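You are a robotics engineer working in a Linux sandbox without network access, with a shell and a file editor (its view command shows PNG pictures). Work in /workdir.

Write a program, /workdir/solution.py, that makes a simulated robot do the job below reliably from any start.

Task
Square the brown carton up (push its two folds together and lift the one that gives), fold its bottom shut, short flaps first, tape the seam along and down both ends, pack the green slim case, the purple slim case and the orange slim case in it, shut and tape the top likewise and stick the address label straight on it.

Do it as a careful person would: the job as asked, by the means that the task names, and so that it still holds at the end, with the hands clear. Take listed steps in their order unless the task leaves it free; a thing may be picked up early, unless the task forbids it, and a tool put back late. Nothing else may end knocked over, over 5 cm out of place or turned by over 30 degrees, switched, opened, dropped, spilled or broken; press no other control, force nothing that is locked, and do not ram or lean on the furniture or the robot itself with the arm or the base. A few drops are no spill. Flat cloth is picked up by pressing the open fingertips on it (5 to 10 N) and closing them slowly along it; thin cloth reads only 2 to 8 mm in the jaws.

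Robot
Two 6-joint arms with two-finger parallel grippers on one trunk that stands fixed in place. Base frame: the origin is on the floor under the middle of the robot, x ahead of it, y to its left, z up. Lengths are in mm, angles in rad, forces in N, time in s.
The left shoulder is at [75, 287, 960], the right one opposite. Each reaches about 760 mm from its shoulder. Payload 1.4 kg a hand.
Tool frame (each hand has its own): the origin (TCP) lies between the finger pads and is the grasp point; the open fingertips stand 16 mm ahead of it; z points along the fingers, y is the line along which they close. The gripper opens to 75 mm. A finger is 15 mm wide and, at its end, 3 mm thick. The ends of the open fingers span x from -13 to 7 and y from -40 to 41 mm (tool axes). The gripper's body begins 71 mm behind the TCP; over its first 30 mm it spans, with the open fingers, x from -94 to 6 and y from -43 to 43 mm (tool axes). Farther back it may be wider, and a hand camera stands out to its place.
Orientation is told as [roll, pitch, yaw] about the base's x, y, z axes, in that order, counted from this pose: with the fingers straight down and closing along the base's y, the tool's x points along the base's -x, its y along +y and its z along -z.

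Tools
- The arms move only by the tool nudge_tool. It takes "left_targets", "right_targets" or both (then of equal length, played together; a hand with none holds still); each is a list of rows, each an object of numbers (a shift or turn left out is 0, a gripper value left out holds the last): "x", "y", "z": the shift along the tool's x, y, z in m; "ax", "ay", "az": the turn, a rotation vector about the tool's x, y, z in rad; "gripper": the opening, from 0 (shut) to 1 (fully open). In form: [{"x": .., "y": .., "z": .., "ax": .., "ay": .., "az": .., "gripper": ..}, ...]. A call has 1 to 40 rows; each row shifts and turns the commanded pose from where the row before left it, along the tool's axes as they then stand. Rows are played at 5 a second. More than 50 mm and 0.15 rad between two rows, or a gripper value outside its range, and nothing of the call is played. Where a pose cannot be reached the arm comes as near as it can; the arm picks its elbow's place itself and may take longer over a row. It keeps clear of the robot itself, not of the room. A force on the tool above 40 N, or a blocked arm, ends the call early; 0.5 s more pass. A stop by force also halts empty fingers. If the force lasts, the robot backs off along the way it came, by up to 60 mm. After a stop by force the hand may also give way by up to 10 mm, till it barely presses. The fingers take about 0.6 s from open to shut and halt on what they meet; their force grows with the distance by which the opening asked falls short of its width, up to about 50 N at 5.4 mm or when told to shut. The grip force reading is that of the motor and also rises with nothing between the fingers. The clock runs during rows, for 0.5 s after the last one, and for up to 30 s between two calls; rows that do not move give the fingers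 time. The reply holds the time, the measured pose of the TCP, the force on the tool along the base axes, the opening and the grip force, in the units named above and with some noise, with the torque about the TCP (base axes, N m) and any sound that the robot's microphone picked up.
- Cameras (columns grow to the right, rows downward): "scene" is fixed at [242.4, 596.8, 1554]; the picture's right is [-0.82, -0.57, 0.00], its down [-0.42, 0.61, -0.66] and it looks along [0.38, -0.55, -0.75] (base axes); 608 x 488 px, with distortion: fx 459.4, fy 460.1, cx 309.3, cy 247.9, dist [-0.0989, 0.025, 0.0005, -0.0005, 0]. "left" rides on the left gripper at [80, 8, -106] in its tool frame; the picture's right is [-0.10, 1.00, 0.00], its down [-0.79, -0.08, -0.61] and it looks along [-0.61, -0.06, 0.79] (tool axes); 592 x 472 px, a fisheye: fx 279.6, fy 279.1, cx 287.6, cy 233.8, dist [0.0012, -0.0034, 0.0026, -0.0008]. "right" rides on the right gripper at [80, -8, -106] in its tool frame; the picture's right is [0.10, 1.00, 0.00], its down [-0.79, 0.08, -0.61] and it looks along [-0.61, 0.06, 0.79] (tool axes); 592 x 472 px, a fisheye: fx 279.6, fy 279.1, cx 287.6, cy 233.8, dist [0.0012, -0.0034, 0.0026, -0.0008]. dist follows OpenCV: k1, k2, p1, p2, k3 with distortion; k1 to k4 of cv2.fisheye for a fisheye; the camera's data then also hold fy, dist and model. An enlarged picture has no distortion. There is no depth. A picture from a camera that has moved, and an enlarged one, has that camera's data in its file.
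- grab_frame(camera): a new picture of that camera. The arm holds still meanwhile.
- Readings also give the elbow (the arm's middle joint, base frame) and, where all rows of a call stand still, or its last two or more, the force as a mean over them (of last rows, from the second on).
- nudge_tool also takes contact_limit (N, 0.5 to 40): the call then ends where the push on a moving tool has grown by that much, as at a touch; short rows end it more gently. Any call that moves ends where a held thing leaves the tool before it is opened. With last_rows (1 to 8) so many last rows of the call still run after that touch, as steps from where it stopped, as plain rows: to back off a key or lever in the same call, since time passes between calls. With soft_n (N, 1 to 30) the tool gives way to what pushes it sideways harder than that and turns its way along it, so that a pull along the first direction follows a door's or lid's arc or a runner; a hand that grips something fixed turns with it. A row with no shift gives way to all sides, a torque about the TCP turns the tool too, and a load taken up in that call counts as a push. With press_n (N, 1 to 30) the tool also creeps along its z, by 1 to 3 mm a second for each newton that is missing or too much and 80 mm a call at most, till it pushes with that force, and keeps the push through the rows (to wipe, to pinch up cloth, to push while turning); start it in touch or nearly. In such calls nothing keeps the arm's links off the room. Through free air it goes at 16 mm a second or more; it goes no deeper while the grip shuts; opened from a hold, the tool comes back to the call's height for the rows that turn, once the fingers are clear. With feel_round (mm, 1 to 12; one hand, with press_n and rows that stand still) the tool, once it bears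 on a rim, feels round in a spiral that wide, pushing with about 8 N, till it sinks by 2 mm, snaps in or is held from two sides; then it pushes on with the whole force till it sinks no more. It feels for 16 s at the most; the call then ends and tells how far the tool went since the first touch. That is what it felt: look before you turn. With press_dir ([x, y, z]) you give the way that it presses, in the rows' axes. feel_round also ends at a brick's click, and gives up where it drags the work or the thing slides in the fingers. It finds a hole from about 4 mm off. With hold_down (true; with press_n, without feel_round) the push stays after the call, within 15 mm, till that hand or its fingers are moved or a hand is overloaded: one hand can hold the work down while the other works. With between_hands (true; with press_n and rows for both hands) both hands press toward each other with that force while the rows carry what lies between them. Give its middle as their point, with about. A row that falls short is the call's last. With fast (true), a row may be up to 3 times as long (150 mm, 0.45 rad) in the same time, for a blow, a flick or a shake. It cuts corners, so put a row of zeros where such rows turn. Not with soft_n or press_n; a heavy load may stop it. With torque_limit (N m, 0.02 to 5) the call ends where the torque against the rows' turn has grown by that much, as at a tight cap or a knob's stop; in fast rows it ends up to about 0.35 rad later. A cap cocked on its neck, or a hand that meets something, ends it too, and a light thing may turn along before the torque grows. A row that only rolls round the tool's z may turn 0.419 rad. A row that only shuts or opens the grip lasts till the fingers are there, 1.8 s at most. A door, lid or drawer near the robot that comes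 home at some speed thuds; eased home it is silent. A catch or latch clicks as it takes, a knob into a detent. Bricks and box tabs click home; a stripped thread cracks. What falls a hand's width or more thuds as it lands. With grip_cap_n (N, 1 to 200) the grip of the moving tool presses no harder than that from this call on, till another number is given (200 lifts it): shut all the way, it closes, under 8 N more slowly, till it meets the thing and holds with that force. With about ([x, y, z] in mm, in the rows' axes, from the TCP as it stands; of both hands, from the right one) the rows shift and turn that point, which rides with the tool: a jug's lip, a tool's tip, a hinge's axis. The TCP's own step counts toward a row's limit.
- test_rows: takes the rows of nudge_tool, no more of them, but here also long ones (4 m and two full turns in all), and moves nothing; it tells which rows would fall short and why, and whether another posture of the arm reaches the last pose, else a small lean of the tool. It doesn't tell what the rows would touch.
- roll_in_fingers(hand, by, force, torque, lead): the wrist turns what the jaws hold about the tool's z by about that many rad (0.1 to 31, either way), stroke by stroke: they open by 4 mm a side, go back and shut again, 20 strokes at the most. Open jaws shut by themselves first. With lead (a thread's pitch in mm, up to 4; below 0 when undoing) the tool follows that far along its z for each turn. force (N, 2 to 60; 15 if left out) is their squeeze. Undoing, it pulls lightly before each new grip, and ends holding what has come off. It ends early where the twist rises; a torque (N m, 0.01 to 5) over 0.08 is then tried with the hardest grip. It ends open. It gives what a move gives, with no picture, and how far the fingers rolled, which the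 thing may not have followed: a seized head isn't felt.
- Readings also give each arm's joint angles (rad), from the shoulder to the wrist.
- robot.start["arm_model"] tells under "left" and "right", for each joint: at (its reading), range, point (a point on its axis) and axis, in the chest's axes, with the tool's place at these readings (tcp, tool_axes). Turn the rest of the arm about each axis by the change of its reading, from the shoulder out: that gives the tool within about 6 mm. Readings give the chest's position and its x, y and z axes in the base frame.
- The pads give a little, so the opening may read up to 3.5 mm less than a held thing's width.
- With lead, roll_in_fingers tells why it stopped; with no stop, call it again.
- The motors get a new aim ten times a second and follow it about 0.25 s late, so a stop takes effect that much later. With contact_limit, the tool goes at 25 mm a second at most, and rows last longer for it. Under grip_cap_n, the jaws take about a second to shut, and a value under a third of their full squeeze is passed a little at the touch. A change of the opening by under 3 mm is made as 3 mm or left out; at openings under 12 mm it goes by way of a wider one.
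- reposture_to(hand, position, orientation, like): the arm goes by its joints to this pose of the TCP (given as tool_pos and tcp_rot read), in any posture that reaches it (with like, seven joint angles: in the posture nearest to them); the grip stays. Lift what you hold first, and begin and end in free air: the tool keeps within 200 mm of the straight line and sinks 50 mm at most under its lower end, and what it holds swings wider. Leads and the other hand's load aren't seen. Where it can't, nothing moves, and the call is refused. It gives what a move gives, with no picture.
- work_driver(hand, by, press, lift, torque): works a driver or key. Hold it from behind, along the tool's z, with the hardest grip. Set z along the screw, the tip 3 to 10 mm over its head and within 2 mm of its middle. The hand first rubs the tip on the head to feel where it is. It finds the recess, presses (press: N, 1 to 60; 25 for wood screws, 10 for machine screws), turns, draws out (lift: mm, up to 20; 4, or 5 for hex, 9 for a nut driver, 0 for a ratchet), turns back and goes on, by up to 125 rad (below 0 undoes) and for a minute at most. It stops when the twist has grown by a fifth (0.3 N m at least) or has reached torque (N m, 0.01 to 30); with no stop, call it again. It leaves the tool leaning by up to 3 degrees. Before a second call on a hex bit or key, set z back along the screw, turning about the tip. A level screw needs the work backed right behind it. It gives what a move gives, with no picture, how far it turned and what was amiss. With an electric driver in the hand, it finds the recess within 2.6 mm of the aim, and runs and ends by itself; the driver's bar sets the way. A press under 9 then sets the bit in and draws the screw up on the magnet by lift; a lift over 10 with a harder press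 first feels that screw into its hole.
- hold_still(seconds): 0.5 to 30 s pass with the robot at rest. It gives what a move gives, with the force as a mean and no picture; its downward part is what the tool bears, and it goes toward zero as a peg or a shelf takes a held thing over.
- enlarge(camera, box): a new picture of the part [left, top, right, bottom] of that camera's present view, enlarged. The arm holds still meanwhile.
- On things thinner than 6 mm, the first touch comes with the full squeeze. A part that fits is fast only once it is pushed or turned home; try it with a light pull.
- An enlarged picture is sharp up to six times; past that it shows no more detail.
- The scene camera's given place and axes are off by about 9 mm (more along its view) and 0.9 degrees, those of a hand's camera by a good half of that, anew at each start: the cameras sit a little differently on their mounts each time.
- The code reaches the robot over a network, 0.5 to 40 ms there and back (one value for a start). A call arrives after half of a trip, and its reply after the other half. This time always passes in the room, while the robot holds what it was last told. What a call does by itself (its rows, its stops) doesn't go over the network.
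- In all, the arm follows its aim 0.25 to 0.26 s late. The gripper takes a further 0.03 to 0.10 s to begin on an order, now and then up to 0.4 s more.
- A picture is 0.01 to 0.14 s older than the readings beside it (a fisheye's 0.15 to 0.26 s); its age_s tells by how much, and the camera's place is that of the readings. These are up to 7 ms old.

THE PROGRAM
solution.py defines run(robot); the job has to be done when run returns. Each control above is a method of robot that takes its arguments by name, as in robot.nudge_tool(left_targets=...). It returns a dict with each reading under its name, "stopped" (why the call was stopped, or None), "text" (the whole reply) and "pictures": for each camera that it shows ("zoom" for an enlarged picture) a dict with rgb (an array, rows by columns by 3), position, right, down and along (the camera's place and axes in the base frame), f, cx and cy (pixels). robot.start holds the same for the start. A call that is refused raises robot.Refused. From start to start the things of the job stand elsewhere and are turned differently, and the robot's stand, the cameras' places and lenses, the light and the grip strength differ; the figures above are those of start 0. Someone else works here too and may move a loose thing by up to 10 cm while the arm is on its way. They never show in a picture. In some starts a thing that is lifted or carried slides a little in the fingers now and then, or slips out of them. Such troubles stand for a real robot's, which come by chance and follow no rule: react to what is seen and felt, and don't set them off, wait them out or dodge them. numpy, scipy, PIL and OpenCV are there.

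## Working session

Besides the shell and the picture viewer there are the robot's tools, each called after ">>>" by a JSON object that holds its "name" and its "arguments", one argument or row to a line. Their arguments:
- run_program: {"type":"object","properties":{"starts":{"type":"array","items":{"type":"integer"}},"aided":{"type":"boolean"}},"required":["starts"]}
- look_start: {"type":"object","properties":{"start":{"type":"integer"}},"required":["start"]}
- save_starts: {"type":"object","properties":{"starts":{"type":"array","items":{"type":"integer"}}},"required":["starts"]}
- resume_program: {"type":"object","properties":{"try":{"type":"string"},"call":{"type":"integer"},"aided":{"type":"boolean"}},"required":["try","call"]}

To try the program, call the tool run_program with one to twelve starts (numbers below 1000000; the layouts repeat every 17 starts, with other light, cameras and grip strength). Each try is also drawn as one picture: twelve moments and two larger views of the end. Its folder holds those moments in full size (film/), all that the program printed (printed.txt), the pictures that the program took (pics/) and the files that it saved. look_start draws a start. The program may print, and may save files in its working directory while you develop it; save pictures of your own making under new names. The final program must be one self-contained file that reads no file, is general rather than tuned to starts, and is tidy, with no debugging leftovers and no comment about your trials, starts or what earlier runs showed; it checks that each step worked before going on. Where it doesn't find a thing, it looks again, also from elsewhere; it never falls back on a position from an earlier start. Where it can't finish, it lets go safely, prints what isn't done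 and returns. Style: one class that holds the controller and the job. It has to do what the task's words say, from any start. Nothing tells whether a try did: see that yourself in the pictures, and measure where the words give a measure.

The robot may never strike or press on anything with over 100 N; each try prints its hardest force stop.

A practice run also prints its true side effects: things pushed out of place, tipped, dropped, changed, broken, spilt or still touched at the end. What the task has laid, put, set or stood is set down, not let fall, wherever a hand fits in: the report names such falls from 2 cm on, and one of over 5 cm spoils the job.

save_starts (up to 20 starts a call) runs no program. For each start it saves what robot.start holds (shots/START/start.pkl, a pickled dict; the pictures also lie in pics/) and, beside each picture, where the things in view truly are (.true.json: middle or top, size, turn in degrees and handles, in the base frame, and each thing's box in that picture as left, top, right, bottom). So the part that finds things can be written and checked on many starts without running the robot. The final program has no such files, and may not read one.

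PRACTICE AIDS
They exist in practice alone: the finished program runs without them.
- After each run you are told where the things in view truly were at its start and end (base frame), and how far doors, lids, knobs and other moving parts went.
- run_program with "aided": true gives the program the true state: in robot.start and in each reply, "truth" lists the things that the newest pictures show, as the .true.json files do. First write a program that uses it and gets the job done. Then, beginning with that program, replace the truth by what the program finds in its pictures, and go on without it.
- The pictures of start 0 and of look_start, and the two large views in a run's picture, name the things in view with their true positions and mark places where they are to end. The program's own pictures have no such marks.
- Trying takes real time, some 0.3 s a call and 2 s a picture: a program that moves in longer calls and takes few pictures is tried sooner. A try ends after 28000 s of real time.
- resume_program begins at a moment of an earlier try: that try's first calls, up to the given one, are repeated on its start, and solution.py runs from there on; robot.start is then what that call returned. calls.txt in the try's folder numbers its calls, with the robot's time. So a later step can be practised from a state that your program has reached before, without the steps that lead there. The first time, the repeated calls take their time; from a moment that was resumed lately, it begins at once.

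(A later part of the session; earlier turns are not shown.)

```bash
cd /workdir; cat src/0_geometry.py src/1_vision.py src/2_shapes.py
```

```text
"""Sets up a flat carton, packs three cases into it, tapes it shut and labels it.

Lengths are in mm, forces in N, joint angles in rad and all other angles in degrees.
"""
from collections import namedtuple

import cv2
import numpy as np
from scipy.optimize import lsq_linear
from scipy.spatial.transform import Rotation

HANDS = ('left', 'right')
CAMERAS = HANDS + ('scene',)
SIDE = {'left': 1, 'right': -1}
X, Y, UP = np.eye(3)
ZERO = np.zeros(3)
FINGERS_DOWN = np.diag([-1., 1., -1.])
TABLE = 740.

# The arms: joint ranges, servo stiffness (N m/rad), and the lag that friction leaves when a joint moves up or down.
LOW = np.array([-2.583, -1.536, 0.45, -1.536, 0.22, -2.059])
HIGH = np.array([3.019, 2.059, 3.054, 1.536, 2.92, 2.059])
STIFFNESS = np.array([80., 80., 80., 10., 10., 10.])
FRICTION_UP = np.array([7.5, 16.5, 15., 15.5, 15.5, 15.5]) / 1000
FRICTION_DOWN = np.array([-5., -21., -18., -19., -15., -12.]) / 1000
# What the motors do not read: the links' give per N m of gravity and per rad of servo lag, and the first joint's play.
SAG = np.radians([0., .05, .03, .27, .63, 1.3])
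FLEX = np.array([.05, .05, .03, .11, .17, .2])
PLAY = np.array([.0022, 0., 0., 0., 0., 0.])
TIP = np.array([-1., 0., 16.])

# The tool point `at` is to be at p, with the tool's axes R, and to push with `force` there.
Aim = namedtuple('Aim', 'p R at force grip', defaults=(TIP, ZERO, None))


def vec(*values):
    return np.array(values, float)


def length(v):
    return float(np.sqrt(np.dot(v, v)))


def unit(v):
    return np.asarray(v, float) / length(v)


def cross(a, b):
    return vec(a[1] * b[2] - a[2] * b[1], a[2] * b[0] - a[0] * b[2], a[0] * b[1] - a[1] * b[0])


def cos(degrees):
    return np.cos(np.radians(degrees))


def sin(degrees):
    return np.sin(np.radians(degrees))


def heading(v):
    return float(np.degrees(np.arctan2(v[1], v[0])))


def matrix(rotation_vector):
    return cv2.Rodrigues(np.asarray(rotation_vector, float))[0]


def rotvec(R):
    return Rotation.from_matrix(R).as_rotvec()


def turn(axis, degrees):
    return matrix(unit(axis) * np.radians(degrees))


def leaned(x, top=ZERO):
    """Tool axes with the fingers down and x along `x`, then the wrist leaned toward `top` by its length in degrees."""
    x = unit(x)
    return matrix(np.radians(cross(UP, top))) @ np.column_stack([x, cross(-UP, x), -UP])


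def shifted(aim, by=ZERO, **changes):
    return aim._replace(**{'p': aim.p + by, 'grip': None, **changes})


def chain(hand, q):
    """The joints' places and axes, and the TCP with the tool's axes."""
    s = SIDE[hand]
    base = vec(60, 300 * s, 960)
    swing = matrix(UP * -s * q[0])
    upper, fore, wrist = (swing @ matrix(Y * angle) for angle in np.cumsum(q[1:4]))
    neck = wrist @ matrix(X * -s * (q[4] - np.pi / 2))
    tool = neck @ matrix(UP * -s * q[5])
    shoulder = base + 20 * swing[:, 0]
    elbow = shoulder + 264 * upper[:, 2]
    pitch = elbow + fore @ vec(-60, 0, 245)
    centre = pitch + 74 * wrist[:, 2]
    axes = [-s * UP, swing[:, 1], swing[:, 1], swing[:, 1], -s * wrist[:, 0], -s * neck[:, 2]]
    places = [base, shoulder, elbow, pitch, centre, centre]
    return np.array(places), np.array(axes), centre + tool @ vec(44, 0, 166.3), tool


def forward(hand, q):
    return chain(hand, q)[2:]


def jacobian(hand, q, at=ZERO):
    """Motion of the tool point `at` (m) and turn of the tool per rad of each joint."""
    places, axes, p, R = chain(hand, q)
    return np.vstack([np.cross(axes, (p + R @ at - places) / 1000).T, axes.T])


def inverse(hand, p, R):
    s = SIDE[hand]
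    centre = p - R @ vec(44, 0, 166.3) - vec(60, 300 * s, 960)
    yaw = np.arctan2(centre[1], centre[0])
    M = matrix(UP * -yaw) @ R
    pitch = (np.arctan2(M[0, 2], M[2, 2]) + .5) % (2 * np.pi) - .5
    side = -np.arcsin(np.clip(M[1, 2], -1, 1))
    N = matrix(X * -side) @ matrix(Y * -pitch) @ M
    out, high = np.hypot(*centre[:2]) - 20 - 74 * np.sin(pitch), centre[2] - 74 * np.cos(pitch)
    fore = np.hypot(60, 245)
    bend = np.arccos(np.clip((out ** 2 + high ** 2 - 264 ** 2 - fore ** 2) / (2 * 264 * fore), -1, 1))
    q2 = np.arctan2(out, high) - np.arctan2(fore * np.sin(bend), 264 + fore * np.cos(bend))
    q3 = bend + np.arctan2(60, 245)
    return vec(-s * yaw, q2, q3, pitch - q2 - q3, np.pi / 2 - s * side, -s * np.arctan2(N[1, 0], N[0, 0]))


def gravity(hand, q):
    """The torque of the arm's own weight on each joint."""
    places, axes, p, R = chain(hand, q)
    centres = np.vstack([(places[1:4] + places[2:5]) / 2, places[4], p + R @ vec(-35, 0, -95)])
    weights = np.triu(np.tile(9.81 * vec(1.2, 1., .4, .4, .7), (6, 1)), -1)
    levers = (weights @ centres - weights.sum(1)[:, None] * places) / 1000
    return (np.cross(levers, -UP) * axes).sum(1)


def flex(hand, q, lag):
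    """How far the links stand from where the motors read them, their fixed offsets aside."""
    return SAG * gravity(hand, q) - FLEX * lag - PLAY * np.tanh(lag / .003)


# Joint angles (degrees) from which the cameras are calibrated; the first is the resting place.
SURVEY = {
    'left': [(-68, -42, 134, 56, 47, -86), (38, 31, 63, 74, 137, -82), (66, 38, 102, 63, 160, -56),
             (-11, -34, 149, -18, 90, -53), (48, 6, 161, -60, 143, -48), (56, 40, 61, 77, 158, 80),
             (39, 40, 46, 73, 130, 79), (44, 17, 76, 79, 105, 95), (43, 13, 65, 71, 91, 46),
             (-41, 1, 161, -31, 24, 109), (-18, 15, 161, -63, 59, 57), (12, -37, 153, -32, 71, 101),
             (-24, 24, 47, 79, 57, -25)],
    'right': [(0, -25, 116, 66, 75, 0), (52, 46, 61, 57, 149, -70), (66, 32, 49, 78, 160, -20),
              (43, -26, 107, 42, 94, -68), (3, -26, 104, 50, 55, -87), (59, 27, 145, -78, 142, -88),
              (46, 34, 137, -66, 103, -76), (-10, -37, 149, -3, 61, -32), (48, 16, 135, -63, 77, 82),
              (-12, -1, 115, 70, 17, 72), (40, 30, 54, 73, 75, 92), (60, 14, 85, 60, 112, 107),
              (55, 57, 43, 59, 148, 44)]}
# Further postures from which either hand looks for what did not show.
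LOOKOUTS = (-25, -38, 128, 62, 78, -30), (5, 5, 95, 62, 85, 0), (35, 0, 95, 70, 105, 40)
# Likely size of each camera's errors: six joint offsets, shift and twist of the mount, focal length.
SPREAD = np.array([[.03] * 6 + [4.] * 3 + [.006] * 3 + [.005]] * 2 + [[0.] * 6 + [7.] * 3 + [.01] * 3 + [.005]])


def pixels(shot, local):
    """Pixels of points given in the camera's axes."""
    off_axis = np.hypot(local[..., 0], local[..., 1]) + 1e-9
    k = shot['dist']
    if shot['model'] == 'fisheye':
        angle = np.arctan2(off_axis, local[..., 2])
        radius = angle * np.polyval([*k[::-1], 1], np.minimum(angle, 1.4) ** 2)
    else:
        radius = off_axis / np.maximum(local[..., 2], .01 * off_axis)
        radius = radius * np.polyval([k[1], k[0], 1], np.minimum(radius, 1.2) ** 2)
    scale = vec(shot['f'], shot['fy']) / (1 + shot['stretch'])
    return local[..., :2] * (radius / off_axis)[..., None] * scale + (shot['cx'], shot['cy'])


def project(shot, points):
    return pixels(shot, (np.asarray(points, float) - shot['place']) @ shot['axes'])


def rays(shot, where):
    """Unit rays in the camera's axes through these pixels."""
    K = np.array([[shot['f'], 0, shot['cx']], [0, shot['fy'], shot['cy']], [0, 0, 1]])
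    undistort = cv2.fisheye.undistortPoints if shot['model'] == 'fisheye' else cv2.undistortPoints
    flat = undistort(np.asarray(where, float).reshape(-1, 1, 2), K, np.array(shot['dist'], float))[:, 0]
    along = np.column_stack([flat, np.ones(len(flat))])
    return along / np.linalg.norm(along, axis=1, keepdims=True)


def block(xs, ys, zs):
    return np.array([(x, y, z) for x in xs for y in ys for z in zs], float)


def rod(a, b, radius):
    side = unit(cross(b - a, vec(.3, .5, .8)))
    ring = [radius * (side * cos(t) + cross(unit(b - a), side) * sin(t)) for t in range(0, 360, 45)]
    return np.array([a + (b - a) * t + r for t in np.linspace(0, 1, 4) for r in ring])


def robot_parts(hand, q, opening):
    """Point clouds of the arm's convex parts: fingers, rail and motor first."""
    places, axes, p, R = chain(hand, q)
    profile = ((16, -5, 2), (-12, -31, 7), (-33, -50, 16), (-51, -95, 24), (-70, -95, 26))
    parts = [np.vstack([block((x, 7), (s * opening / 2, s * (opening / 2 + thick)), (z,)) for z, x, thick in pair])
             for s in (1, -1) for pair in zip(profile, profile[1:])]
    parts += [block((-97, -45, 7), (-44, 0, 44), (-68, -92)), rod(vec(-46, 0, -90), vec(-46, 0, -200), 34),
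              rod(vec(-20, 8 * SIDE[hand], -126), vec(105, 8 * SIDE[hand], -126), 22)]
    links = [rod(places[i] - 30 * unit(places[i + 1] - places[i]), places[i + 1] + 30 * unit(places[i + 1] - places[i]), 52)
             for i in (1, 2, 3)]
    bend = places[2] + turn(axes[2], -45) @ (places[3] - places[2]) * .3
    links += [np.vstack([rod(places[2], bend, 55), rod(bend, places[3], 45)]),
              rod(places[4], places[4] + 102 * SIDE[hand] * axes[4], 38)]
    return [part @ R.T + p for part in parts] + links


def hidden(shot, margin):
    """Where the arms, or the screens named in the picture, hide the room."""
    mask = np.zeros(shot['rgb'].shape[:2], np.uint8)
    parts = [part for hand, (q, opening) in shot['arms'].items()
             for part in robot_parts(hand, q, opening)[:9 if hand == shot['camera'] else None]]
    for part in parts + shot.get('screens', []):
        local = (part - shot['place']) @ shot['axes']
        local = local[local[:, 2] > .1 * np.linalg.norm(local, axis=1)]
        if len(local) > 2:
            cv2.fillConvexPoly(mask, cv2.convexHull(pixels(shot, local).astype(np.int32)), 1)
    return cv2.dilate(mask, np.ones((2 * margin + 1,) * 2, np.uint8)) > 0


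def features(shot):
    """Rays and descriptors of the picture's landmarks."""
    grey = cv2.resize(cv2.cvtColor(shot['rgb'], cv2.COLOR_RGB2GRAY), None, fx=2, fy=2, interpolation=cv2.INTER_CUBIC)
    free = cv2.resize((~hidden(shot, 20)).astype(np.uint8), None, fx=2, fy=2, interpolation=cv2.INTER_NEAREST)
    points, looks = cv2.SIFT_create(1500, contrastThreshold=.02, enable_precise_upscale=True).detectAndCompute(grey, free)
    if len(points) < 2:
        return np.tile(UP, (2, 1)), np.zeros((2, 128), np.float32)
    return rays(shot, np.array([point.pt for point in points]) / 2 - .25), np.sqrt(looks / looks.sum(1, keepdims=True))


def matches(a, b):
    """Index pairs of the landmarks that two pictures share."""
    alike = a['looks'] @ b['looks'].T
    j = alike.argmax(1)
    second, first = np.partition(alike, -2, 1)[:, -2:].T
    i = np.flatnonzero((alike.argmax(0)[j] == np.arange(len(j))) & (1 - first < .6 * (1 - second)))
    A, B = a['rays'][i], b['rays'][j[i]]
    skew = np.cross(A @ a['axes'].T, B @ b['axes'].T) @ unit(a['place'] - b['place'] + 1e-6)
    keep = (A[:, 2] > .3) & (B[:, 2] > .3) & (abs(skew) < .15)
    if keep.sum() < 15:
        return []
    i, A, B = i[keep], A[keep], B[keep]
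    agree = cv2.findEssentialMat(A[:, :2] / A[:, 2:], B[:, :2] / B[:, 2:], np.eye(3), cv2.RANSAC, .999, .004)[1]
    return [] if agree is None or agree.sum() < 14 else [(k, j[k]) for k in i[agree.ravel() > 0]]


def sightings(shots):
    """Picture number, landmark number and ray for each sighting of a landmark seen at least three times."""
    leader, groups = {}, {}

    def root(key):
        while leader.setdefault(key, key) != key:
            key = leader[key]
        return key

    shots = [dict(shot, **dict(zip(('rays', 'looks'), features(shot)))) for shot in shots]
    for a in range(len(shots)):
        for b in range(a):
            for i, j in matches(shots[a], shots[b]):
                leader[root((a, i))] = root((b, j))
    for key in list(leader):
        groups.setdefault(root(key), []).append(key)
    tracks = [[key for key in group if sum(key[0] == other[0] for other in group) == 1] for group in groups.values()]
    tracks = [t for t in tracks if len(t) >= 3 and np.ptp([shots[a]['place'] for a, _ in t], axis=0).max() > 60]
    if len(tracks) < 40:
        raise RuntimeError('too few landmarks to calibrate the cameras')
    seen = [(a, n, shots[a]['rays'][i]) for n, track in enumerate(tracks) for a, i in track]
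    return [np.array(column) for column in zip(*seen)]


def ray_misses(origins, directions, landmark, weights):
    """Each ray's angular miss of the point nearest to all rays of its landmark."""
    across = (np.eye(3) - directions[:, :, None] * directions[:, None]) * weights[:, None, None]
    terms = np.concatenate([across, across @ origins[:, :, None]], 2)
    sums = np.add.reduceat(terms, np.flatnonzero(np.diff(landmark, prepend=-1)))
    points = np.linalg.solve(sums[:, :, :3] + 1e-9 * np.eye(3), sums[:, :, 3:])[landmark, :, 0] - origins
    return points / np.linalg.norm(points, axis=1, keepdims=True) - directions


def ramp(values, zero, one):
    return np.clip((values - zero) / (one - zero), 0, 1)


def table_colour(shot):
    """The commonest colourless shade on the table in this picture."""
    where = project(shot, block(np.arange(360, 640, 8), np.arange(-380, 580, 8), (TABLE,))).round().astype(int)
    where = where[((where >= 0) & (where < shot['rgb'].shape[1::-1])).all(1)]
    where = where[~hidden(shot, 5)[where[:, 1], where[:, 0]]]
    colours = np.log(cv2.blur(shot['rgb'], (3, 3))[where[:, 1], where[:, 0]] + 3.)
    colours = colours[colours[:, 1] > np.percentile(colours[:, 1], 80) - .45]
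    warmth = colours[:, 0] - colours[:, 2]
    return np.median(colours[warmth < np.percentile(warmth, 15) + .12], 0)


def likeness(shot, kind):
    """Per pixel: 1 where it has the colour of `kind`, -1 where it has not, 0 where the picture cannot tell."""
    raw = cv2.GaussianBlur(shot['rgb'].astype(np.float32), (0, 0), .8)
    red, green, blue = np.moveaxis(np.log(raw + 3) - shot['table'], 2, 0)
    a, b = red - green, green - blue
    lit = ramp(np.maximum(red, green), -1.5, -1.1)
    if kind == 'card':
        match = (2 * ramp(b, .07, .23) * ramp(a, -.05, .05) - 1) * ramp(a, .6, .5) * lit
    elif kind == 'red':
        match = 2 * ramp(a - b, .2, .45) * ramp(a, .25, .45) * ramp(b, -.25, -.15) * lit - 1
    elif kind == 'orange':
        match = 2 * ramp(a, .3, .5) * ramp(a - .6 * b, .1, .25) * ramp(b, .15, .3) - 1
    elif kind == 'green':
        match = 2 * ramp(a, -.08, -.22) * ramp(green, -.1, -.3) - 1
    elif kind == 'purple':
        match = 2 * ramp(b, -.1, -.3) * ramp(a, 0, .08) - 1
    elif kind == 'dark':
        match = ramp(np.maximum(red, green), -.15, -.4)
    else:
        white = ramp(blue, .12, .32) * ramp(abs(b), .25, .15)
        match = 2 * cv2.morphologyEx(white, cv2.MORPH_CLOSE, np.ones((7, 7))) - 1
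    return (match * ~hidden(shot, 3) * (raw.max(2) > 6)).astype(np.float32)


def sample(shot, image, points):
    """The image's values at a grid of points in the room; 0 outside the picture."""
    ahead = (points - shot['place']) @ shot['axes'][:, 2] > .3 * np.linalg.norm(points - shot['place'], axis=-1)
    return cv2.remap(image, project(shot, points).astype(np.float32), None, cv2.INTER_LINEAR) * ahead.astype(np.float32)


def plane(centre, u, v, half_u, half_v, step):
    a, b = np.meshgrid(np.arange(-half_u, half_u + 1, step), np.arange(-half_v, half_v + 1, step))
    return centre + a[..., None] * u + b[..., None] * v


def sweep(shots, kind, size, centre, reach):
    """Middle and heading of the level rectangle near `centre` that best shows the colour, with none of it around.

    What is white has to be framed by the dark feeder as well.
    """
    maps = [likeness(shot, kind) for shot in shots]
    frames = [(kind == 'white') * likeness(shot, 'dark') / 2 - np.maximum(image, 0) for shot, image in zip(shots, maps)]
    inner, outer = (tuple(side // 4 + rim | 1 for side in size) for rim in (0, 10))
    best = []
    for angle in range(-90, 90, 6):
        grid = plane(centre, *turn(UP, angle)[:, :2].T, reach, reach, 4)
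        votes, frame = (sum(sample(shot, image, grid) for shot, image in zip(shots, images)) for images in (maps, frames))
        within, around = (cv2.boxFilter(frame, -1, box, normalize=False) for box in (inner, outer))
        score = cv2.blur(votes, inner) + (around - within) / (np.prod(outer) - np.prod(inner))
        score[(grid[..., 0] < 190) & (abs(grid[..., 1]) < 480)] = -9
        best.append((score.max(), *grid.reshape(-1, 3)[score.argmax()], angle))
    return np.array(max(best)[1:])


def window(shot, kind, centre, radius):
    """The colour's likeness as a lens without distortion would see it round `centre`, and that lens."""
    ahead = unit(centre - shot['place'])
    right = unit(cross(shot['axes'][:, 1], ahead))
    axes = np.column_stack([right, cross(ahead, right), ahead])
    distance = max(length(centre - shot['place']), .7 * radius)
    grid = plane(shot['place'] + distance * ahead, right, axes[:, 1], radius, radius, radius / 200)[:401, :401]
    return sample(shot, likeness(shot, kind), grid), shot['place'], axes, 200 * distance / radius


def outline(view, parts):
    image, place, axes, focal = view
    mask = np.zeros(image.shape, np.uint8)
    for part in parts:
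        local = (part - place) @ axes
        corners = 200 + focal * local[:, :2] / np.maximum(local[:, 2:], 20)
        cv2.fillConvexPoly(mask, cv2.convexHull((16 * corners).astype(np.int32)), 1, cv2.LINE_8, 4)
    return mask


def fit(shots, kind, shape, start, steps, radius):
    """The values near `start` for which the convex parts of shape(*values) best cover the colour in all pictures.

    Also gives the share of the shape that shows the colour, from -1 to 1, in the pictures that see it.
    """
    views = [window(shot, kind, np.vstack(shape(*start)).mean(0), radius) for shot in shots]

    def score(values):
        parts = shape(*values)
        return sum(np.vdot(view[0], outline(view, parts)) for view in views)

    values, best = np.array(start, float), score(start)
    for scale in .5 ** np.arange(6):
        for _ in range(12):
            before = values
            for step in np.diag(steps)[np.nonzero(steps)] * scale:
                for trial in (values + step, values - step):
                    if (found := score(trial)) > best + 30 * scale:
                        values, best = trial, found
                        break
            if values is before:
                break
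    masks = [outline(view, shape(*values)) for view in views]
    seen = sum(np.vdot(abs(view[0]), mask) for view, mask in zip(views, masks))
    return values, best / max(seen, .25 * max(mask.sum() for mask in masks), 1)


def lying(points, x, y, z, angle):
    """Points of a thing's own frame, for that thing at this place and heading."""
    return points @ turn(UP, angle).T + vec(x, y, z)


def axes_of(place):
    """A thing's origin, and the level directions along and across its heading."""
    return vec(*place[:3]), *turn(UP, place[3])[:, :2].T


def disc(x, y, radius, zs):
    return np.array([(x + radius * cos(t), y + radius * sin(t), z) for t in range(0, 360, 20) for z in zs])


def carton_panels(centre, u, v, w, upper=(0, 0, 0, 0), lower=(0, 0, 0, 0)):
    """Walls and flaps of the carton, whose axis is w; the flaps' angles are those at +u, -u, +v and -v."""
    panels = []
    walls = ((u, 113, v, 88, 47), (-u, 113, v, 88, 47), (v, 88, u, 113, 50.5), (-v, 88, u, 113, 50.5))
    for (out, away, along, half, high), *angles in zip(walls, upper, lower):
        edge = centre + out * away + np.outer((-1, 1), along) * half
        hinge = centre + out * away + np.outer((-1, 1), along) * (half - 9)
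        panels.append(np.vstack([edge + w * high, edge - w * high]))
        for end, angle in zip((w, -w), angles):
            panels.append(np.vstack([hinge + end * high, hinge + end * (high + 86 * cos(angle)) - out * 86 * sin(angle)]))
    return panels


def flat_shape(*place):
    return [lying(block((-135.5, 135.5), (-194, 194), (1, 10)), *place)]


def tube_shape(x, y, z, angle, lower, lean, left, right):
    """The carton lying on a short wall, open toward the robot, its long walls leaning to the left by `lean`."""
    foot, ahead, v = axes_of((x, y, z, angle))
    u = UP * cos(lean) + v * sin(lean)
    return carton_panels(foot + 113 * u, u, v, -ahead, (0, 0, left, right), (lower,) * 4)


def standing_shape(x, y, z, angle, lower, *upper):
    """The carton with its axis upright, z being the height of its walls' middle."""
    middle, u, v = axes_of((x, y, z, angle))
    return carton_panels(middle, u, v, UP, upper, (lower,) * 4)


def case_shape(*place):
    halves = (77, 18, 11), (69, 26, 11), (69, 18, 19), (73.5, 22.5, 15.5)
    return [lying(np.vstack([block((-a, a), (-b, b), (19 - c, 19 + c)) for a, b, c in halves]), *place)]


def gun_shape(*place):
    """The tape gun's red parts, handle and hub; its origin is under the handle's middle and it heads for its roller."""
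    return [lying(block((-62, 62), (-11, 11), (17, 41)), *place), lying(disc(126, 25, 37, (55, 57)), *place)]


def label_shape(*place):
    return [lying(block((-57, 57), (-38, 38), (75,)), *place)]


def held_label(aside, along, twist):
    """The label as it droops from the fingers, in the tool's frame."""
    return block((-38, 38), (0,), (-15, 99)) @ (turn(Y, twist) @ turn(X, -9)).T + TIP + (aside, 0, along)


# Colour, shape, size and height of the patch to search for, and the radius that holds the thing.
THINGS = {'flat carton': ('card', flat_shape, (271, 386), 8, 280), 'tape gun': ('red', gun_shape, (124, 24), 35, 190),
          'address label': ('white', label_shape, (114, 76), 75, 110),
          **{colour + ' case': (colour, case_shape, (150, 50), 25, 130) for colour in ('green', 'purple', 'orange')}}
CASES = ('green case', 'purple case', 'orange case')
# The corners of the boxes that hold each thing, in its own frame.
BOXES = {'carton': [((-114, -89, -137), (114, 89, 137))], 'address label': [((-57, -60, 0), (86, 60, 80))],
         'tape gun': [((-62, -12, 0), (70, 12, 42)), ((70, -50, 0), (245, 80, 58))],
         **dict.fromkeys(CASES, [((-77, -26, 0), (77, 26, 38))])}
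OPEN, SHUT = (0, 0, 0, 0), (90, 90, 90, 90)
TUBE_STEPS, STANDING_STEPS = (30, 30, 0, 5, 0, 5, 5, 5), (20, 20, 0, 4, 0, 0, 0, 4, 4)


def leftover(shots, kind, parts, radius):
    """How much of the colour shows just outside these parts, as a share of what shows inside."""
    outside = inside = 0
    for shot in shots:
        view = window(shot, kind, np.vstack(parts).mean(0), radius)
        mask = outline(view, parts)
        rim = cv2.dilate(mask, np.ones((41, 41))) - cv2.dilate(mask, np.ones((7, 7)))
        outside += (view[0][rim > 0] > .5).sum()
        inside += (view[0][mask > 0] > .5).sum()
    return outside / max(inside, 1)


def tape_shown(shots, top, u, v):
    """For the near end, the seam and the far end: how much warmer in colour than the card beside it each seen bit is."""
    faces = (-u, -UP, (12, 26, 40)), (UP, u, range(-100, 101, 20)), (u, -UP, (12, 26, 40))
    shown = [{} for _ in faces]
    for shot in shots:
        colour = np.log(cv2.blur(shot['rgb'], (3, 3)) + np.float32(3)) - np.float32(shot['table'])
        warmth = colour[..., 0] - colour[..., 2]
        carton = np.float32(~hidden(shot, 3) & (warmth > .15))
        for bits, (out, along, places) in zip(shown, faces):
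            for place in places:
                centre = top + 113.5 * u * (out @ u) + along * place
                grids = [plane(centre + aside * v, along, v, 3, 10, 2) for aside in (0, 48, -48)]
                middle, *sides = (np.median(sample(shot, warmth, grid)) if sample(shot, carton, grid).mean() > .8 else None
                                  for grid in grids)
                sides = [side for side in sides if side is not None]
                if sides and middle is not None and unit(shot['place'] - centre) @ out > .2 + .4 * out[2]:
                    bits[place] = max(bits.get(place, -1), middle - np.mean(sides))
    return [np.array(list(bits.values())) for bits in shown]


# How the fingers' sloping edge meets each flap as it folds: the flap's angle, the offset along its hinge, the edge's
# rise, swing and roll, the flap's distance from the fingertips, and the downward force.
FOLDS = {'far': ((0, -10, 11, 15, 10, 34, 9), (12, -10, 11, 15, 10, 32, 9), (45, -10, 11, 15, 10, 26, 7),
                 (75, -10, 14, 15, 10, 22, 5), (90, -10, 32, 13, 9, 22, 5), (120, -10, 47, 9, 6, 22, 5)),
         'near': ((0, -12, 12, 18, -18, 34, 9), (12, -12, 12, 18, -18, 32, 9), (45, -12, 13, 18, -18, 26, 7),
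                  (70, -12, 17, 18, -18, 22, 5), (85, -12, 22, 18, -18, 22, 6), (110, -12, 22, 18, -18, 22, 10)),
         'left': ((0, 0, 13, 0, 18, 32, 11), (12, 0, 13, 0, 18, 32, 11), (30, 5, 13, 0, 15, 30, 9),
                  (50, 10, 13, 0, 12, 28, 9), (90, 20, 13, 0, 7, 24, 12)),
         'right': ((0, 60, -14, 0, 14, 22, 8), (20, 60, -14, 0, 14, 22, 9), (40, 60, -6, 0, 12, 22, 9),
                   (90, 40, 14, 0, 8, 18, 6))}
SKID, HEEL = unit((-45, 0, -49)), vec(-5, 0, 16)
# The tape gun in the left hand: its roller and its hub.
ROLLER, HUB = vec(186.5, 34.5, 0), disc(80, -25, 37, (-31,))
# The convex parts of each held thing, in the tool's frame.
HELD = {'tape gun': [block((-108, 16), (-11, 11), (-16, 8)), np.vstack([disc(80, -25, 56, (-33, 25)), disc(186, 30, 16, (-33, 25))])],
        'address label': [held_label(0, 0, 0)], **dict.fromkeys(CASES, [block((-101, 57), (-27, 27), (-7, 33))])}
# The weight of each held thing, and its centre in the tool's frame.
WEIGHTS = {'tape gun': (3.7, vec(75, -15, 0)), **dict.fromkeys(CASES, (.6, vec(-22, 0, 12)))}
```

```bash
cd /workdir; cat src/4_motion.py src/5_find.py
```

```text
class CartonJob:
    """The controller of both arms and the job that it does."""

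    def __init__(self, robot):
        self.robot = robot
        self.reading = dict(robot.start)
        self.sounds = []
        self.errors = dict(zip(CAMERAS, np.zeros(SPREAD.shape)))
        self.greys, self.places, self.twists = {}, {}, {}
        self.table, self.work, self.packing, self.room, self.gun_home = TABLE, None, None, None, None
        self.roller_at, self.aside, self.packed, self.labelled = ROLLER, 0., {}, False
        self.held, self.screens = dict.fromkeys(HANDS), []
        self.sent, self.lead, self.aim, self.wanted = {}, {}, {}, {}
        self.stand_still()

    @staticmethod
    def require(condition, trouble):
        if not condition:
            raise RuntimeError(trouble)

    # ---- Moving the arms ----

    def call(self, control, **arguments):
        try:
            reply = getattr(self.robot, control)(**arguments)
        except self.robot.Refused as refusal:
            raise RuntimeError(f'{control} was refused: {refusal}') from None
        self.reading.update({name: value for name, value in reply.items() if name != 'pictures'})
        self.sounds += [line for line in reply['text'].split('\n') if line.startswith('heard')]
        return reply

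    def motors(self, hand):
        return np.delete(self.reading[hand + '_joint angles'], 2)

    def joints(self, hand):
        """The joints' true angles."""
        q = self.motors(hand)
        return q + self.errors[hand][:6] + flex(hand, q, self.sent[hand] - q)

    def point(self, hand, at=None):
        p, R = forward(hand, self.joints(hand))
        return p + R @ (self.aim[hand].at if at is None else at)

    def opening(self, hand):
        return self.reading[hand + '_grip_width']

    def stand_still(self):
        """Takes the arms' present places as their aims, as the robot does after a stop."""
        for hand in HANDS:
            self.sent[hand], self.lead[hand] = self.motors(hand), np.zeros(6)
            self.aim_here(hand)

    def aim_here(self, hand, force=ZERO):
        self.wanted[hand] = self.joints(hand)
        p, R = forward(hand, self.wanted[hand])
        self.aim[hand] = Aim(p + R @ TIP, R, TIP, force)

    def lag_for(self, hand, q, aim):
        """The servo lag that bears the hand's load and makes the aim's force."""
        weight, centre = WEIGHTS.get(self.held[hand], (0., ZERO))
        torque = jacobian(hand, q, aim.at)[:3].T @ aim.force + weight * jacobian(hand, q, centre)[2]
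        return torque / STIFFNESS

    def joint_range(self, hand):
        return LOW + self.errors[hand][:6] + .04, HIGH + self.errors[hand][:6] - .04

    def slack(self, hand, aim):
        """How far (rad) an aim keeps inside the joints' ranges, or its camera (per 200 mm) from the robot's stand."""
        q = inverse(hand, aim.p - aim.R @ aim.at, aim.R)
        low, high = self.joint_range(hand)
        x, y, z = aim.p + aim.R @ (vec(85, 0, -126) - aim.at)
        stand = min(max(x - 190, z - 880), max(np.hypot(x - 60, abs(y) - 300) - 105, z - 1030))
        return min((q - low).min(), (high - q).min(), stand / 200)

    def clearance(self, hand, aim, *names, **places):
        """How far the arm at this aim keeps from these things, where they lie or at the places given."""
        parts = robot_parts(hand, inverse(hand, aim.p - aim.R @ aim.at, aim.R), aim.grip or 0)
        points = np.vstack([(part + part[:, None]).reshape(-1, 3) / 2 for part in parts])
        places.update({name: self.places[name] for name in names})
        local = {name: (points - place[:3]) @ turn(UP, place[3]) for name, place in places.items()}
        return min(np.maximum(low - local[name], local[name] - high).max(1).min() for name in places for low, high in BOXES[name])

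    def roomiest(self, hand, aims, enough=.15):
        """The first aim with enough slack, or else the one with the most."""
        return max(aims, key=lambda aim: min(self.slack(hand, aim), enough))

    def solve(self, hand, aim, near):
        """True joint angles for an aim. Where the joints run out, the tool's axes give way before its point does."""
        q = inverse(hand, aim.p - aim.R @ aim.at, aim.R)
        low, high = self.joint_range(hand)
        if (q > low).all() and (q < high).all():
            return q
        q, weights = np.clip(near, low, high), vec(1, 1, 1, .03, .03, .03)
        for _ in range(30):
            p, R = forward(hand, q)
            miss = np.r_[(aim.p - p - R @ aim.at) / 1000, rotvec(aim.R @ R.T)] * weights
            system = np.vstack([jacobian(hand, q, aim.at) * weights[:, None], .01 * np.eye(6)])
            bounds = np.maximum(low - q, -.2), np.minimum(high - q, .2)
            step = lsq_linear(system, np.r_[miss, np.zeros(6)], bounds, 'bvls').x
            q = q + step
            if abs(step).max() < 5e-4:
                break
        return q

    def command_for(self, hand, q, aim):
        """Motor angles that bring the joints to q against friction, load and the aim's force."""
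        self.lead[hand] = np.clip(self.lead[hand] + 12 * (q - self.wanted[hand]), np.minimum(FRICTION_DOWN, self.lead[hand]),
                                  np.maximum(FRICTION_UP, self.lead[hand]))
        self.wanted[hand] = q
        lag = self.lead[hand] + self.lag_for(hand, q, aim)
        return np.clip(q - self.errors[hand][:6] - flex(hand, q, lag) + lag, LOW + .003, HIGH - .003)

    def leg(self, ends, step, swing, by_joints):
        """The motor angles of each hand on its way to its next aim."""
        starts, count = {}, 1
        for hand, end in ends.items():
            old, q = self.aim[hand], self.wanted[hand]
            start = Aim(old.p + old.R @ (end.at - old.at), old.R, end.at, old.force)
            spin = rotvec(start.R.T @ end.R)
            travel = self.solve(hand, end, np.clip(inverse(hand, end.p - end.R @ end.at, end.R), LOW, HIGH)) - q if by_joints else 0
            starts[hand] = start, spin, q, travel
            count = max(count, length(end.p - start.p) / step, length(end.force - start.force) / 4,
                        np.degrees(max(length(spin), np.abs(travel).max())) / swing)
        count = int(np.ceil(count - 1e-6))
        for share in np.arange(1, count + 1) / count:
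            row = {}
            for hand, (start, spin, q, travel) in starts.items():
                end = self.aim[hand] = ends[hand]
                aim = Aim(start.p + share * (end.p - start.p), start.R @ matrix(share * spin), end.at,
                          start.force + share * (end.force - start.force))
                q = q + share * travel if by_joints else self.solve(hand, aim, self.wanted[hand])
                row[hand] = self.command_for(hand, q, aim), end.grip
            yield row

    def rows_to(self, targets):
        """Rows for nudge_tool that lead to these motor angles, each within the tool's limits."""
        count = 1
        while True:
            rows = {hand: [] for hand in targets}
            for hand, (q, grip) in targets.items():
                poses = [forward(hand, angles) for angles in np.linspace(self.sent[hand], q, count + 1)]
                for (p0, R0), (p1, R1) in zip(poses, poses[1:]):
                    rows[hand].append(np.r_[R0.T @ (p1 - p0) / 1000, rotvec(R0.T @ R1)].round(9))
            if all(length(row[:3]) < .049 and length(row[3:]) < .148 for hand in rows for row in rows[hand]):
                break
            count += 1
        for hand, (q, grip) in targets.items():
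            self.sent[hand] = q
            opening = {} if grip is None else {'gripper': float(np.clip(grip / 75, 0, 1))}
            rows[hand] = [dict(zip(('x', 'y', 'z', 'ax', 'ay', 'az'), row.tolist()), **opening) for row in rows[hand]]
        return rows

    def move(self, left=None, right=None, step=25, swing=6, rest=1, by_joints=False, again=True, **options):
        """Takes each hand through its aim or list of aims, `step` mm and `swing` degrees a row at most."""
        ways = {hand: [way] if isinstance(way, Aim) else list(way) for hand, way in zip(HANDS, (left, right)) if way}
        if self.held['left'] and 'left' in ways:
            ways['left'][-1:] = self.from_below(ways['left'][-1])
        rows = {hand: [] for hand in ways}
        for i in range(max(map(len, ways.values()))):
            for targets in self.leg({hand: way[min(i, len(way) - 1)] for hand, way in ways.items()}, step, swing, by_joints):
                for hand, more in self.rows_to(targets).items():
                    rows[hand] += more
        rows = {hand: rows[hand] + [{'x': 0.}] * rest for hand in rows}
        for first in range(0, len(next(iter(rows.values()))), 40):
            reply = self.call('nudge_tool', **{hand + '_targets': rows[hand][first:first + 40] for hand in rows}, **options)
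            if reply['stopped']:
                self.stand_still()
                raise RuntimeError(f"the arms were stopped: {reply['stopped']}")
            if 'out of reach' in reply['text']:
                self.regain_command(*ways)
                miss = max(length(self.point(hand, way[-1].at) - way[-1].p) for hand, way in ways.items())
                self.require(miss < (70 if again else 25), 'an arm could not reach its place')
                if again:
                    self.move(**{hand: way[-1] for hand, way in ways.items()}, step=step, rest=rest, again=False, **options)
                return

    @staticmethod
    def from_below(aim):
        """The end of the gun's way. Where it hangs upright it comes from below, or else its sag reads as a blocked arm."""
        hangs = aim.R[2, 0] < -cos(20) and aim.force[2] > -3.9
        return [aim._replace(p=aim.p - 4 * UP), aim] if hangs else [aim]

    def regain_command(self, *hands):
        """Orders the arms to where they stand, so that their command is known again after rows that fell short."""
        for hand in hands:
            self.sent[hand], self.lead[hand] = self.motors(hand), np.zeros(6)
            self.call('reposture_to', hand=hand, position=list(self.reading[hand + '_tool_pos']),
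                      orientation=list(self.reading[hand + '_tcp_rot']), like=list(self.reading[hand + '_joint angles']))
            self.aim_here(hand)

    def go(self, hand, *aims, **options):
        self.move(**{hand: aims}, **options)

    def together(self, *stages, **options):
        """Moves through stages that each hold an aim for both hands."""
        self.move(**{hand: [stage[hand] for stage in stages] for hand in stages[0]}, **options)

    def grip(self, hands, opening, cap=200):
        self.move(**{hand: shifted(self.aim[hand], grip=opening) for hand in hands}, rest=5, grip_cap_n=cap)

    def settle(self, *hands, within=1.2):
        """Corrects what friction has left of the way to the aims."""
        for _ in range(4):
            off = [hand for hand in hands if length(self.point(hand) - self.aim[hand].p) > within]
            if not off:
                return
            for hand in off:
                miss = self.wanted[hand] - self.joints(hand)
                lead = self.lead[hand] + miss
                fresh = (miss * lead <= 0) | (abs(lead) < .006)
                lead = np.where(fresh, .7 * np.where(miss > 0, FRICTION_UP, FRICTION_DOWN), lead)
                lead = np.where(abs(miss) < .002, self.lead[hand], lead)
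                self.lead[hand] = np.clip(lead, 2.2 * FRICTION_DOWN, 2.2 * FRICTION_UP)
            self.move(**{hand: shifted(self.aim[hand]) for hand in off})

    def has_arrived(self, hand, within=7):
        """Whether nothing has held the hand off its aim or above it."""
        miss = self.point(hand) - self.aim[hand].p
        return length(np.maximum(miss, (-np.inf, -np.inf, 0))) < within

    def push(self, hand):
        """The force at the aim's point that the arm exerts beyond friction and load."""
        q, aim = self.motors(hand), self.aim[hand]
        lag = self.sent[hand] - q - self.lead[hand] - self.lag_for(hand, q, aim._replace(force=ZERO))
        J = jacobian(hand, q, aim.at)[:3]
        return np.linalg.solve(J @ (J.T / STIFFNESS[:, None]), J @ lag)

    def touch(self, aims, way, force, search=24):
        """Moves each hand on from its aim along `way` till it is held back, and presses there with `force`."""
        going = dict(aims)
        for depth in range(4, search + 1, 5):
            self.move(**{hand: shifted(aim, way * depth) for hand, aim in going.items()}, step=8)
            going = {hand: aim for hand, aim in going.items() if (self.aim[hand].p - self.point(hand)) @ way < 3.5}
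            if not going:
                break
        self.require(not going, 'a hand did not meet what it reached for')
        self.move(**{hand: shifted(aim, way * ((self.point(hand) - aim.p) @ way), force=aim.force + way * force)
                     for hand, aim in aims.items()})

    def posture(self, hand, degrees, grip=0):
        return Aim(*forward(hand, np.radians(degrees)), ZERO, grip=grip)

    def park(self, *hands, grip=0):
        self.move(**{hand: self.posture(hand, SURVEY[hand][0], grip) for hand in hands}, by_joints=True)
        self.regain_command(*hands)

    # ---- Calibration ----

    def look(self, camera):
        """A new picture with the camera's true place and axes."""
        shot = dict(self.call('grab_frame', camera=camera)['pictures'][camera], camera=camera, table=self.greys.get(camera))
        shot['arms'] = {hand: (self.joints(hand), self.opening(hand)) for hand in HANDS}
        poses = {hand: forward(hand, self.joints(hand)) for hand in HANDS}
        shot['screens'] = [part @ R.T + p for hand, (p, R) in poses.items() for part in HELD.get(self.held[hand], ())]
        place, axes = shot['position'], np.column_stack([shot['right'], shot['down'], shot['along']])
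        if camera in HANDS:
            p, R = self.reading[camera + '_tool_pos'], self.reading[camera + '_tcp_rot']
            R = Rotation.from_euler('xyz', R).as_matrix() @ FINGERS_DOWN
            place, axes = R.T @ (place - p), R.T @ axes
            shot['angles'] = self.joints(camera) - self.errors[camera][:6]
        shot['mount'] = place, Rotation.from_matrix(axes).as_matrix()
        return self.placed(shot, self.errors[camera])

    @staticmethod
    def placed(shot, error):
        p, R = forward(shot['camera'], shot['angles'] + error[:6]) if 'angles' in shot else (ZERO, np.eye(3))
        place, axes = shot['mount']
        return dict(shot, place=p + R @ (place + error[6:9]), axes=R @ matrix(error[9:12]) @ axes, stretch=error[12])

    def survey(self):
        """Pictures of the room from many postures of both arms."""
        self.park(*HANDS)
        shots = [self.look('scene')]
        for hand in HANDS:
            for degrees in SURVEY[hand][1:]:
                self.go(hand, self.posture(hand, degrees), by_joints=True, step=45, swing=8, rest=2)
                shots.append(self.look(hand))
            self.park(hand)
        return shots

    def calibrate(self):
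        """Fits the joint offsets and camera mounts so that all sightings of each landmark meet."""
        shots = self.survey()
        picture, landmark, ray = sightings(shots)
        camera = np.array([CAMERAS.index(shot['camera']) for shot in shots])
        angle = np.arccos(ray[:, 2]) + 1e-9
        free = np.flatnonzero(SPREAD)

        def errors(x):
            return np.bincount(free, x * SPREAD.flat[free], SPREAD.size).reshape(SPREAD.shape)

        def misses(x, weights):
            error = errors(x)
            views = [self.placed(shot, error[c]) for shot, c in zip(shots, camera)]
            wide = angle * (1 + error[camera[picture], 12])
            local = np.column_stack([ray[:, :2] * (np.sin(wide) / np.sin(angle))[:, None], np.cos(wide)])
            directions = (np.array([view['axes'] for view in views])[picture] @ local[:, :, None])[:, :, 0]
            return ray_misses(np.array([view['place'] for view in views])[picture], directions, landmark, weights ** 2)

        def residuals(x, weights, scale):
            return np.r_[(misses(x, weights) * weights[:, None]).ravel() / (5 * scale), x]

        x, weights = np.zeros(len(free)), np.ones(len(ray))
        for scale in np.geomspace(.04, .002, 12):
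            for _ in range(3):
                miss = np.linalg.norm(misses(x, weights), axis=1)
                weights = 1 / (1 + (miss / (2 * scale)) ** 2)
            now = residuals(x, weights, scale)
            J = np.array([residuals(x + 1e-3 * nudge, weights, scale) - now for nudge in np.eye(len(x))]).T * 1e3
            x = x - np.linalg.solve(J.T @ J, J.T @ now)
        self.require(np.median(miss) < .005, 'the cameras could not be calibrated')
        self.errors = dict(zip(CAMERAS, errors(x)))
        for hand in HANDS:
            self.aim_here(hand)
        self.greys = {camera: table_colour(self.look(camera)) for camera in CAMERAS}

    # ---- Finding things ----

    def looks(self, cameras=CAMERAS):
        return [self.look(camera) for camera in cameras]

    def search(self, see, cameras=CAMERAS, shots=None):
        """What `see` makes of these cameras' pictures. While that is None, their hands look from elsewhere."""
        found = see(shots or self.looks(cameras))
        if found is not None or 'scene' not in cameras:
            return found
        free = [hand for hand in HANDS if hand in cameras]
        before = {hand: self.aim[hand] for hand in free}
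        self.retreat(*free)
        above = {hand: self.aim[hand] for hand in free}
        for degrees in LOOKOUTS[:len(free) + 1]:
            if found is None:
                self.move(**{hand: self.posture(hand, degrees, None) for hand in free}, by_joints=True, rest=2)
                found = see(self.looks(cameras))
        self.together(above, by_joints=True)
        self.together(before)
        return found

    def spot(self, name, shots, near=None):
        """Place and heading of a thing on the table, or None if these pictures do not show it."""
        kind, shape, size, height, radius = THINGS[name]
        shots = [dict(shot, screens=shot['screens'] + self.screens) for shot in shots]
        centre, reach = (vec(500, 100, 0), 560) if near is None else (vec(*near[:2], 0), radius + 110)
        guess = sweep(shots, kind, size, centre + UP * (self.table + height), reach) - (0, 0, height, 0)
        flips = (0,) if shape is not gun_shape else (0, 180) if near is None else (180 * (cos(guess[3] - near[3]) < 0),)
        fits = [fit(shots, kind, shape, guess + (0, 0, 0, flip), (6, 6, 2, 3), radius) for flip in flips]
        place, quality = max(fits, key=lambda found: found[1])
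        apart = name not in CASES or leftover(shots, kind, shape(*place), radius) < .3
        return place if quality > .5 and apart and abs(place[2] - self.table) < 25 else None

    def find(self, name, cameras=CAMERAS, shots=None):
        """Where a thing lies now. It is sought where it lay before, and then all over the table."""

        def see(pictures):
            found = self.spot(name, pictures, self.places.get(name))
            return self.spot(name, pictures) if found is None and name in self.places else found

        place = self.search(see, cameras, shots)
        self.require(place is not None, f'the {name} was not found')
        self.places[name] = place
        return place

    def retreat(self, *hands, height=300):
        """Lifts these hands straight up till they pass over all that stands on the table."""
        for hand in hands:
            self.aim_here(hand)
        low = {hand: self.table + height - self.point(hand)[2] for hand in hands}
        if any(rise > 0 for rise in low.values()):
            self.move(**{hand: shifted(self.aim[hand], UP * rise) for hand, rise in low.items() if rise > 0})

    def come_to(self, find, hover):
        """Takes the hands to hover(place) and looks again, till the thing is still where they went."""
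        place = find()
        for _ in range(4):
            self.move(**hover(place), by_joints=True, rest=2)
            earlier, place = place, find()
            if length(place[:2] - earlier[:2]) < 15:
                return place
        raise RuntimeError('a thing kept moving')

    def match(self, shape, guesses, steps, shots):
        """The values of the carton's shape near one of the guesses, or None if the pictures show no such shape."""
        fits = [fit(shots, 'card', shape, guess, steps, 290) for guess in guesses]
        fits = [(values, quality, leftover(shots, 'card', shape(*values), 290)) for values, quality in fits]
        values, quality, left = max(fits, key=lambda found: found[1] - 2 * found[2])
        if quality < .85 - .05 * len(self.packed) or left > .06:
            return None
        self.screens = shape(*values)
        return values

    def follow(self, shape, guesses, steps, cameras=CAMERAS):
        values = self.search(lambda shots: self.match(shape, guesses, steps, shots), cameras)
        self.require(values is not None, 'the carton is not as it should be')
        return values
```

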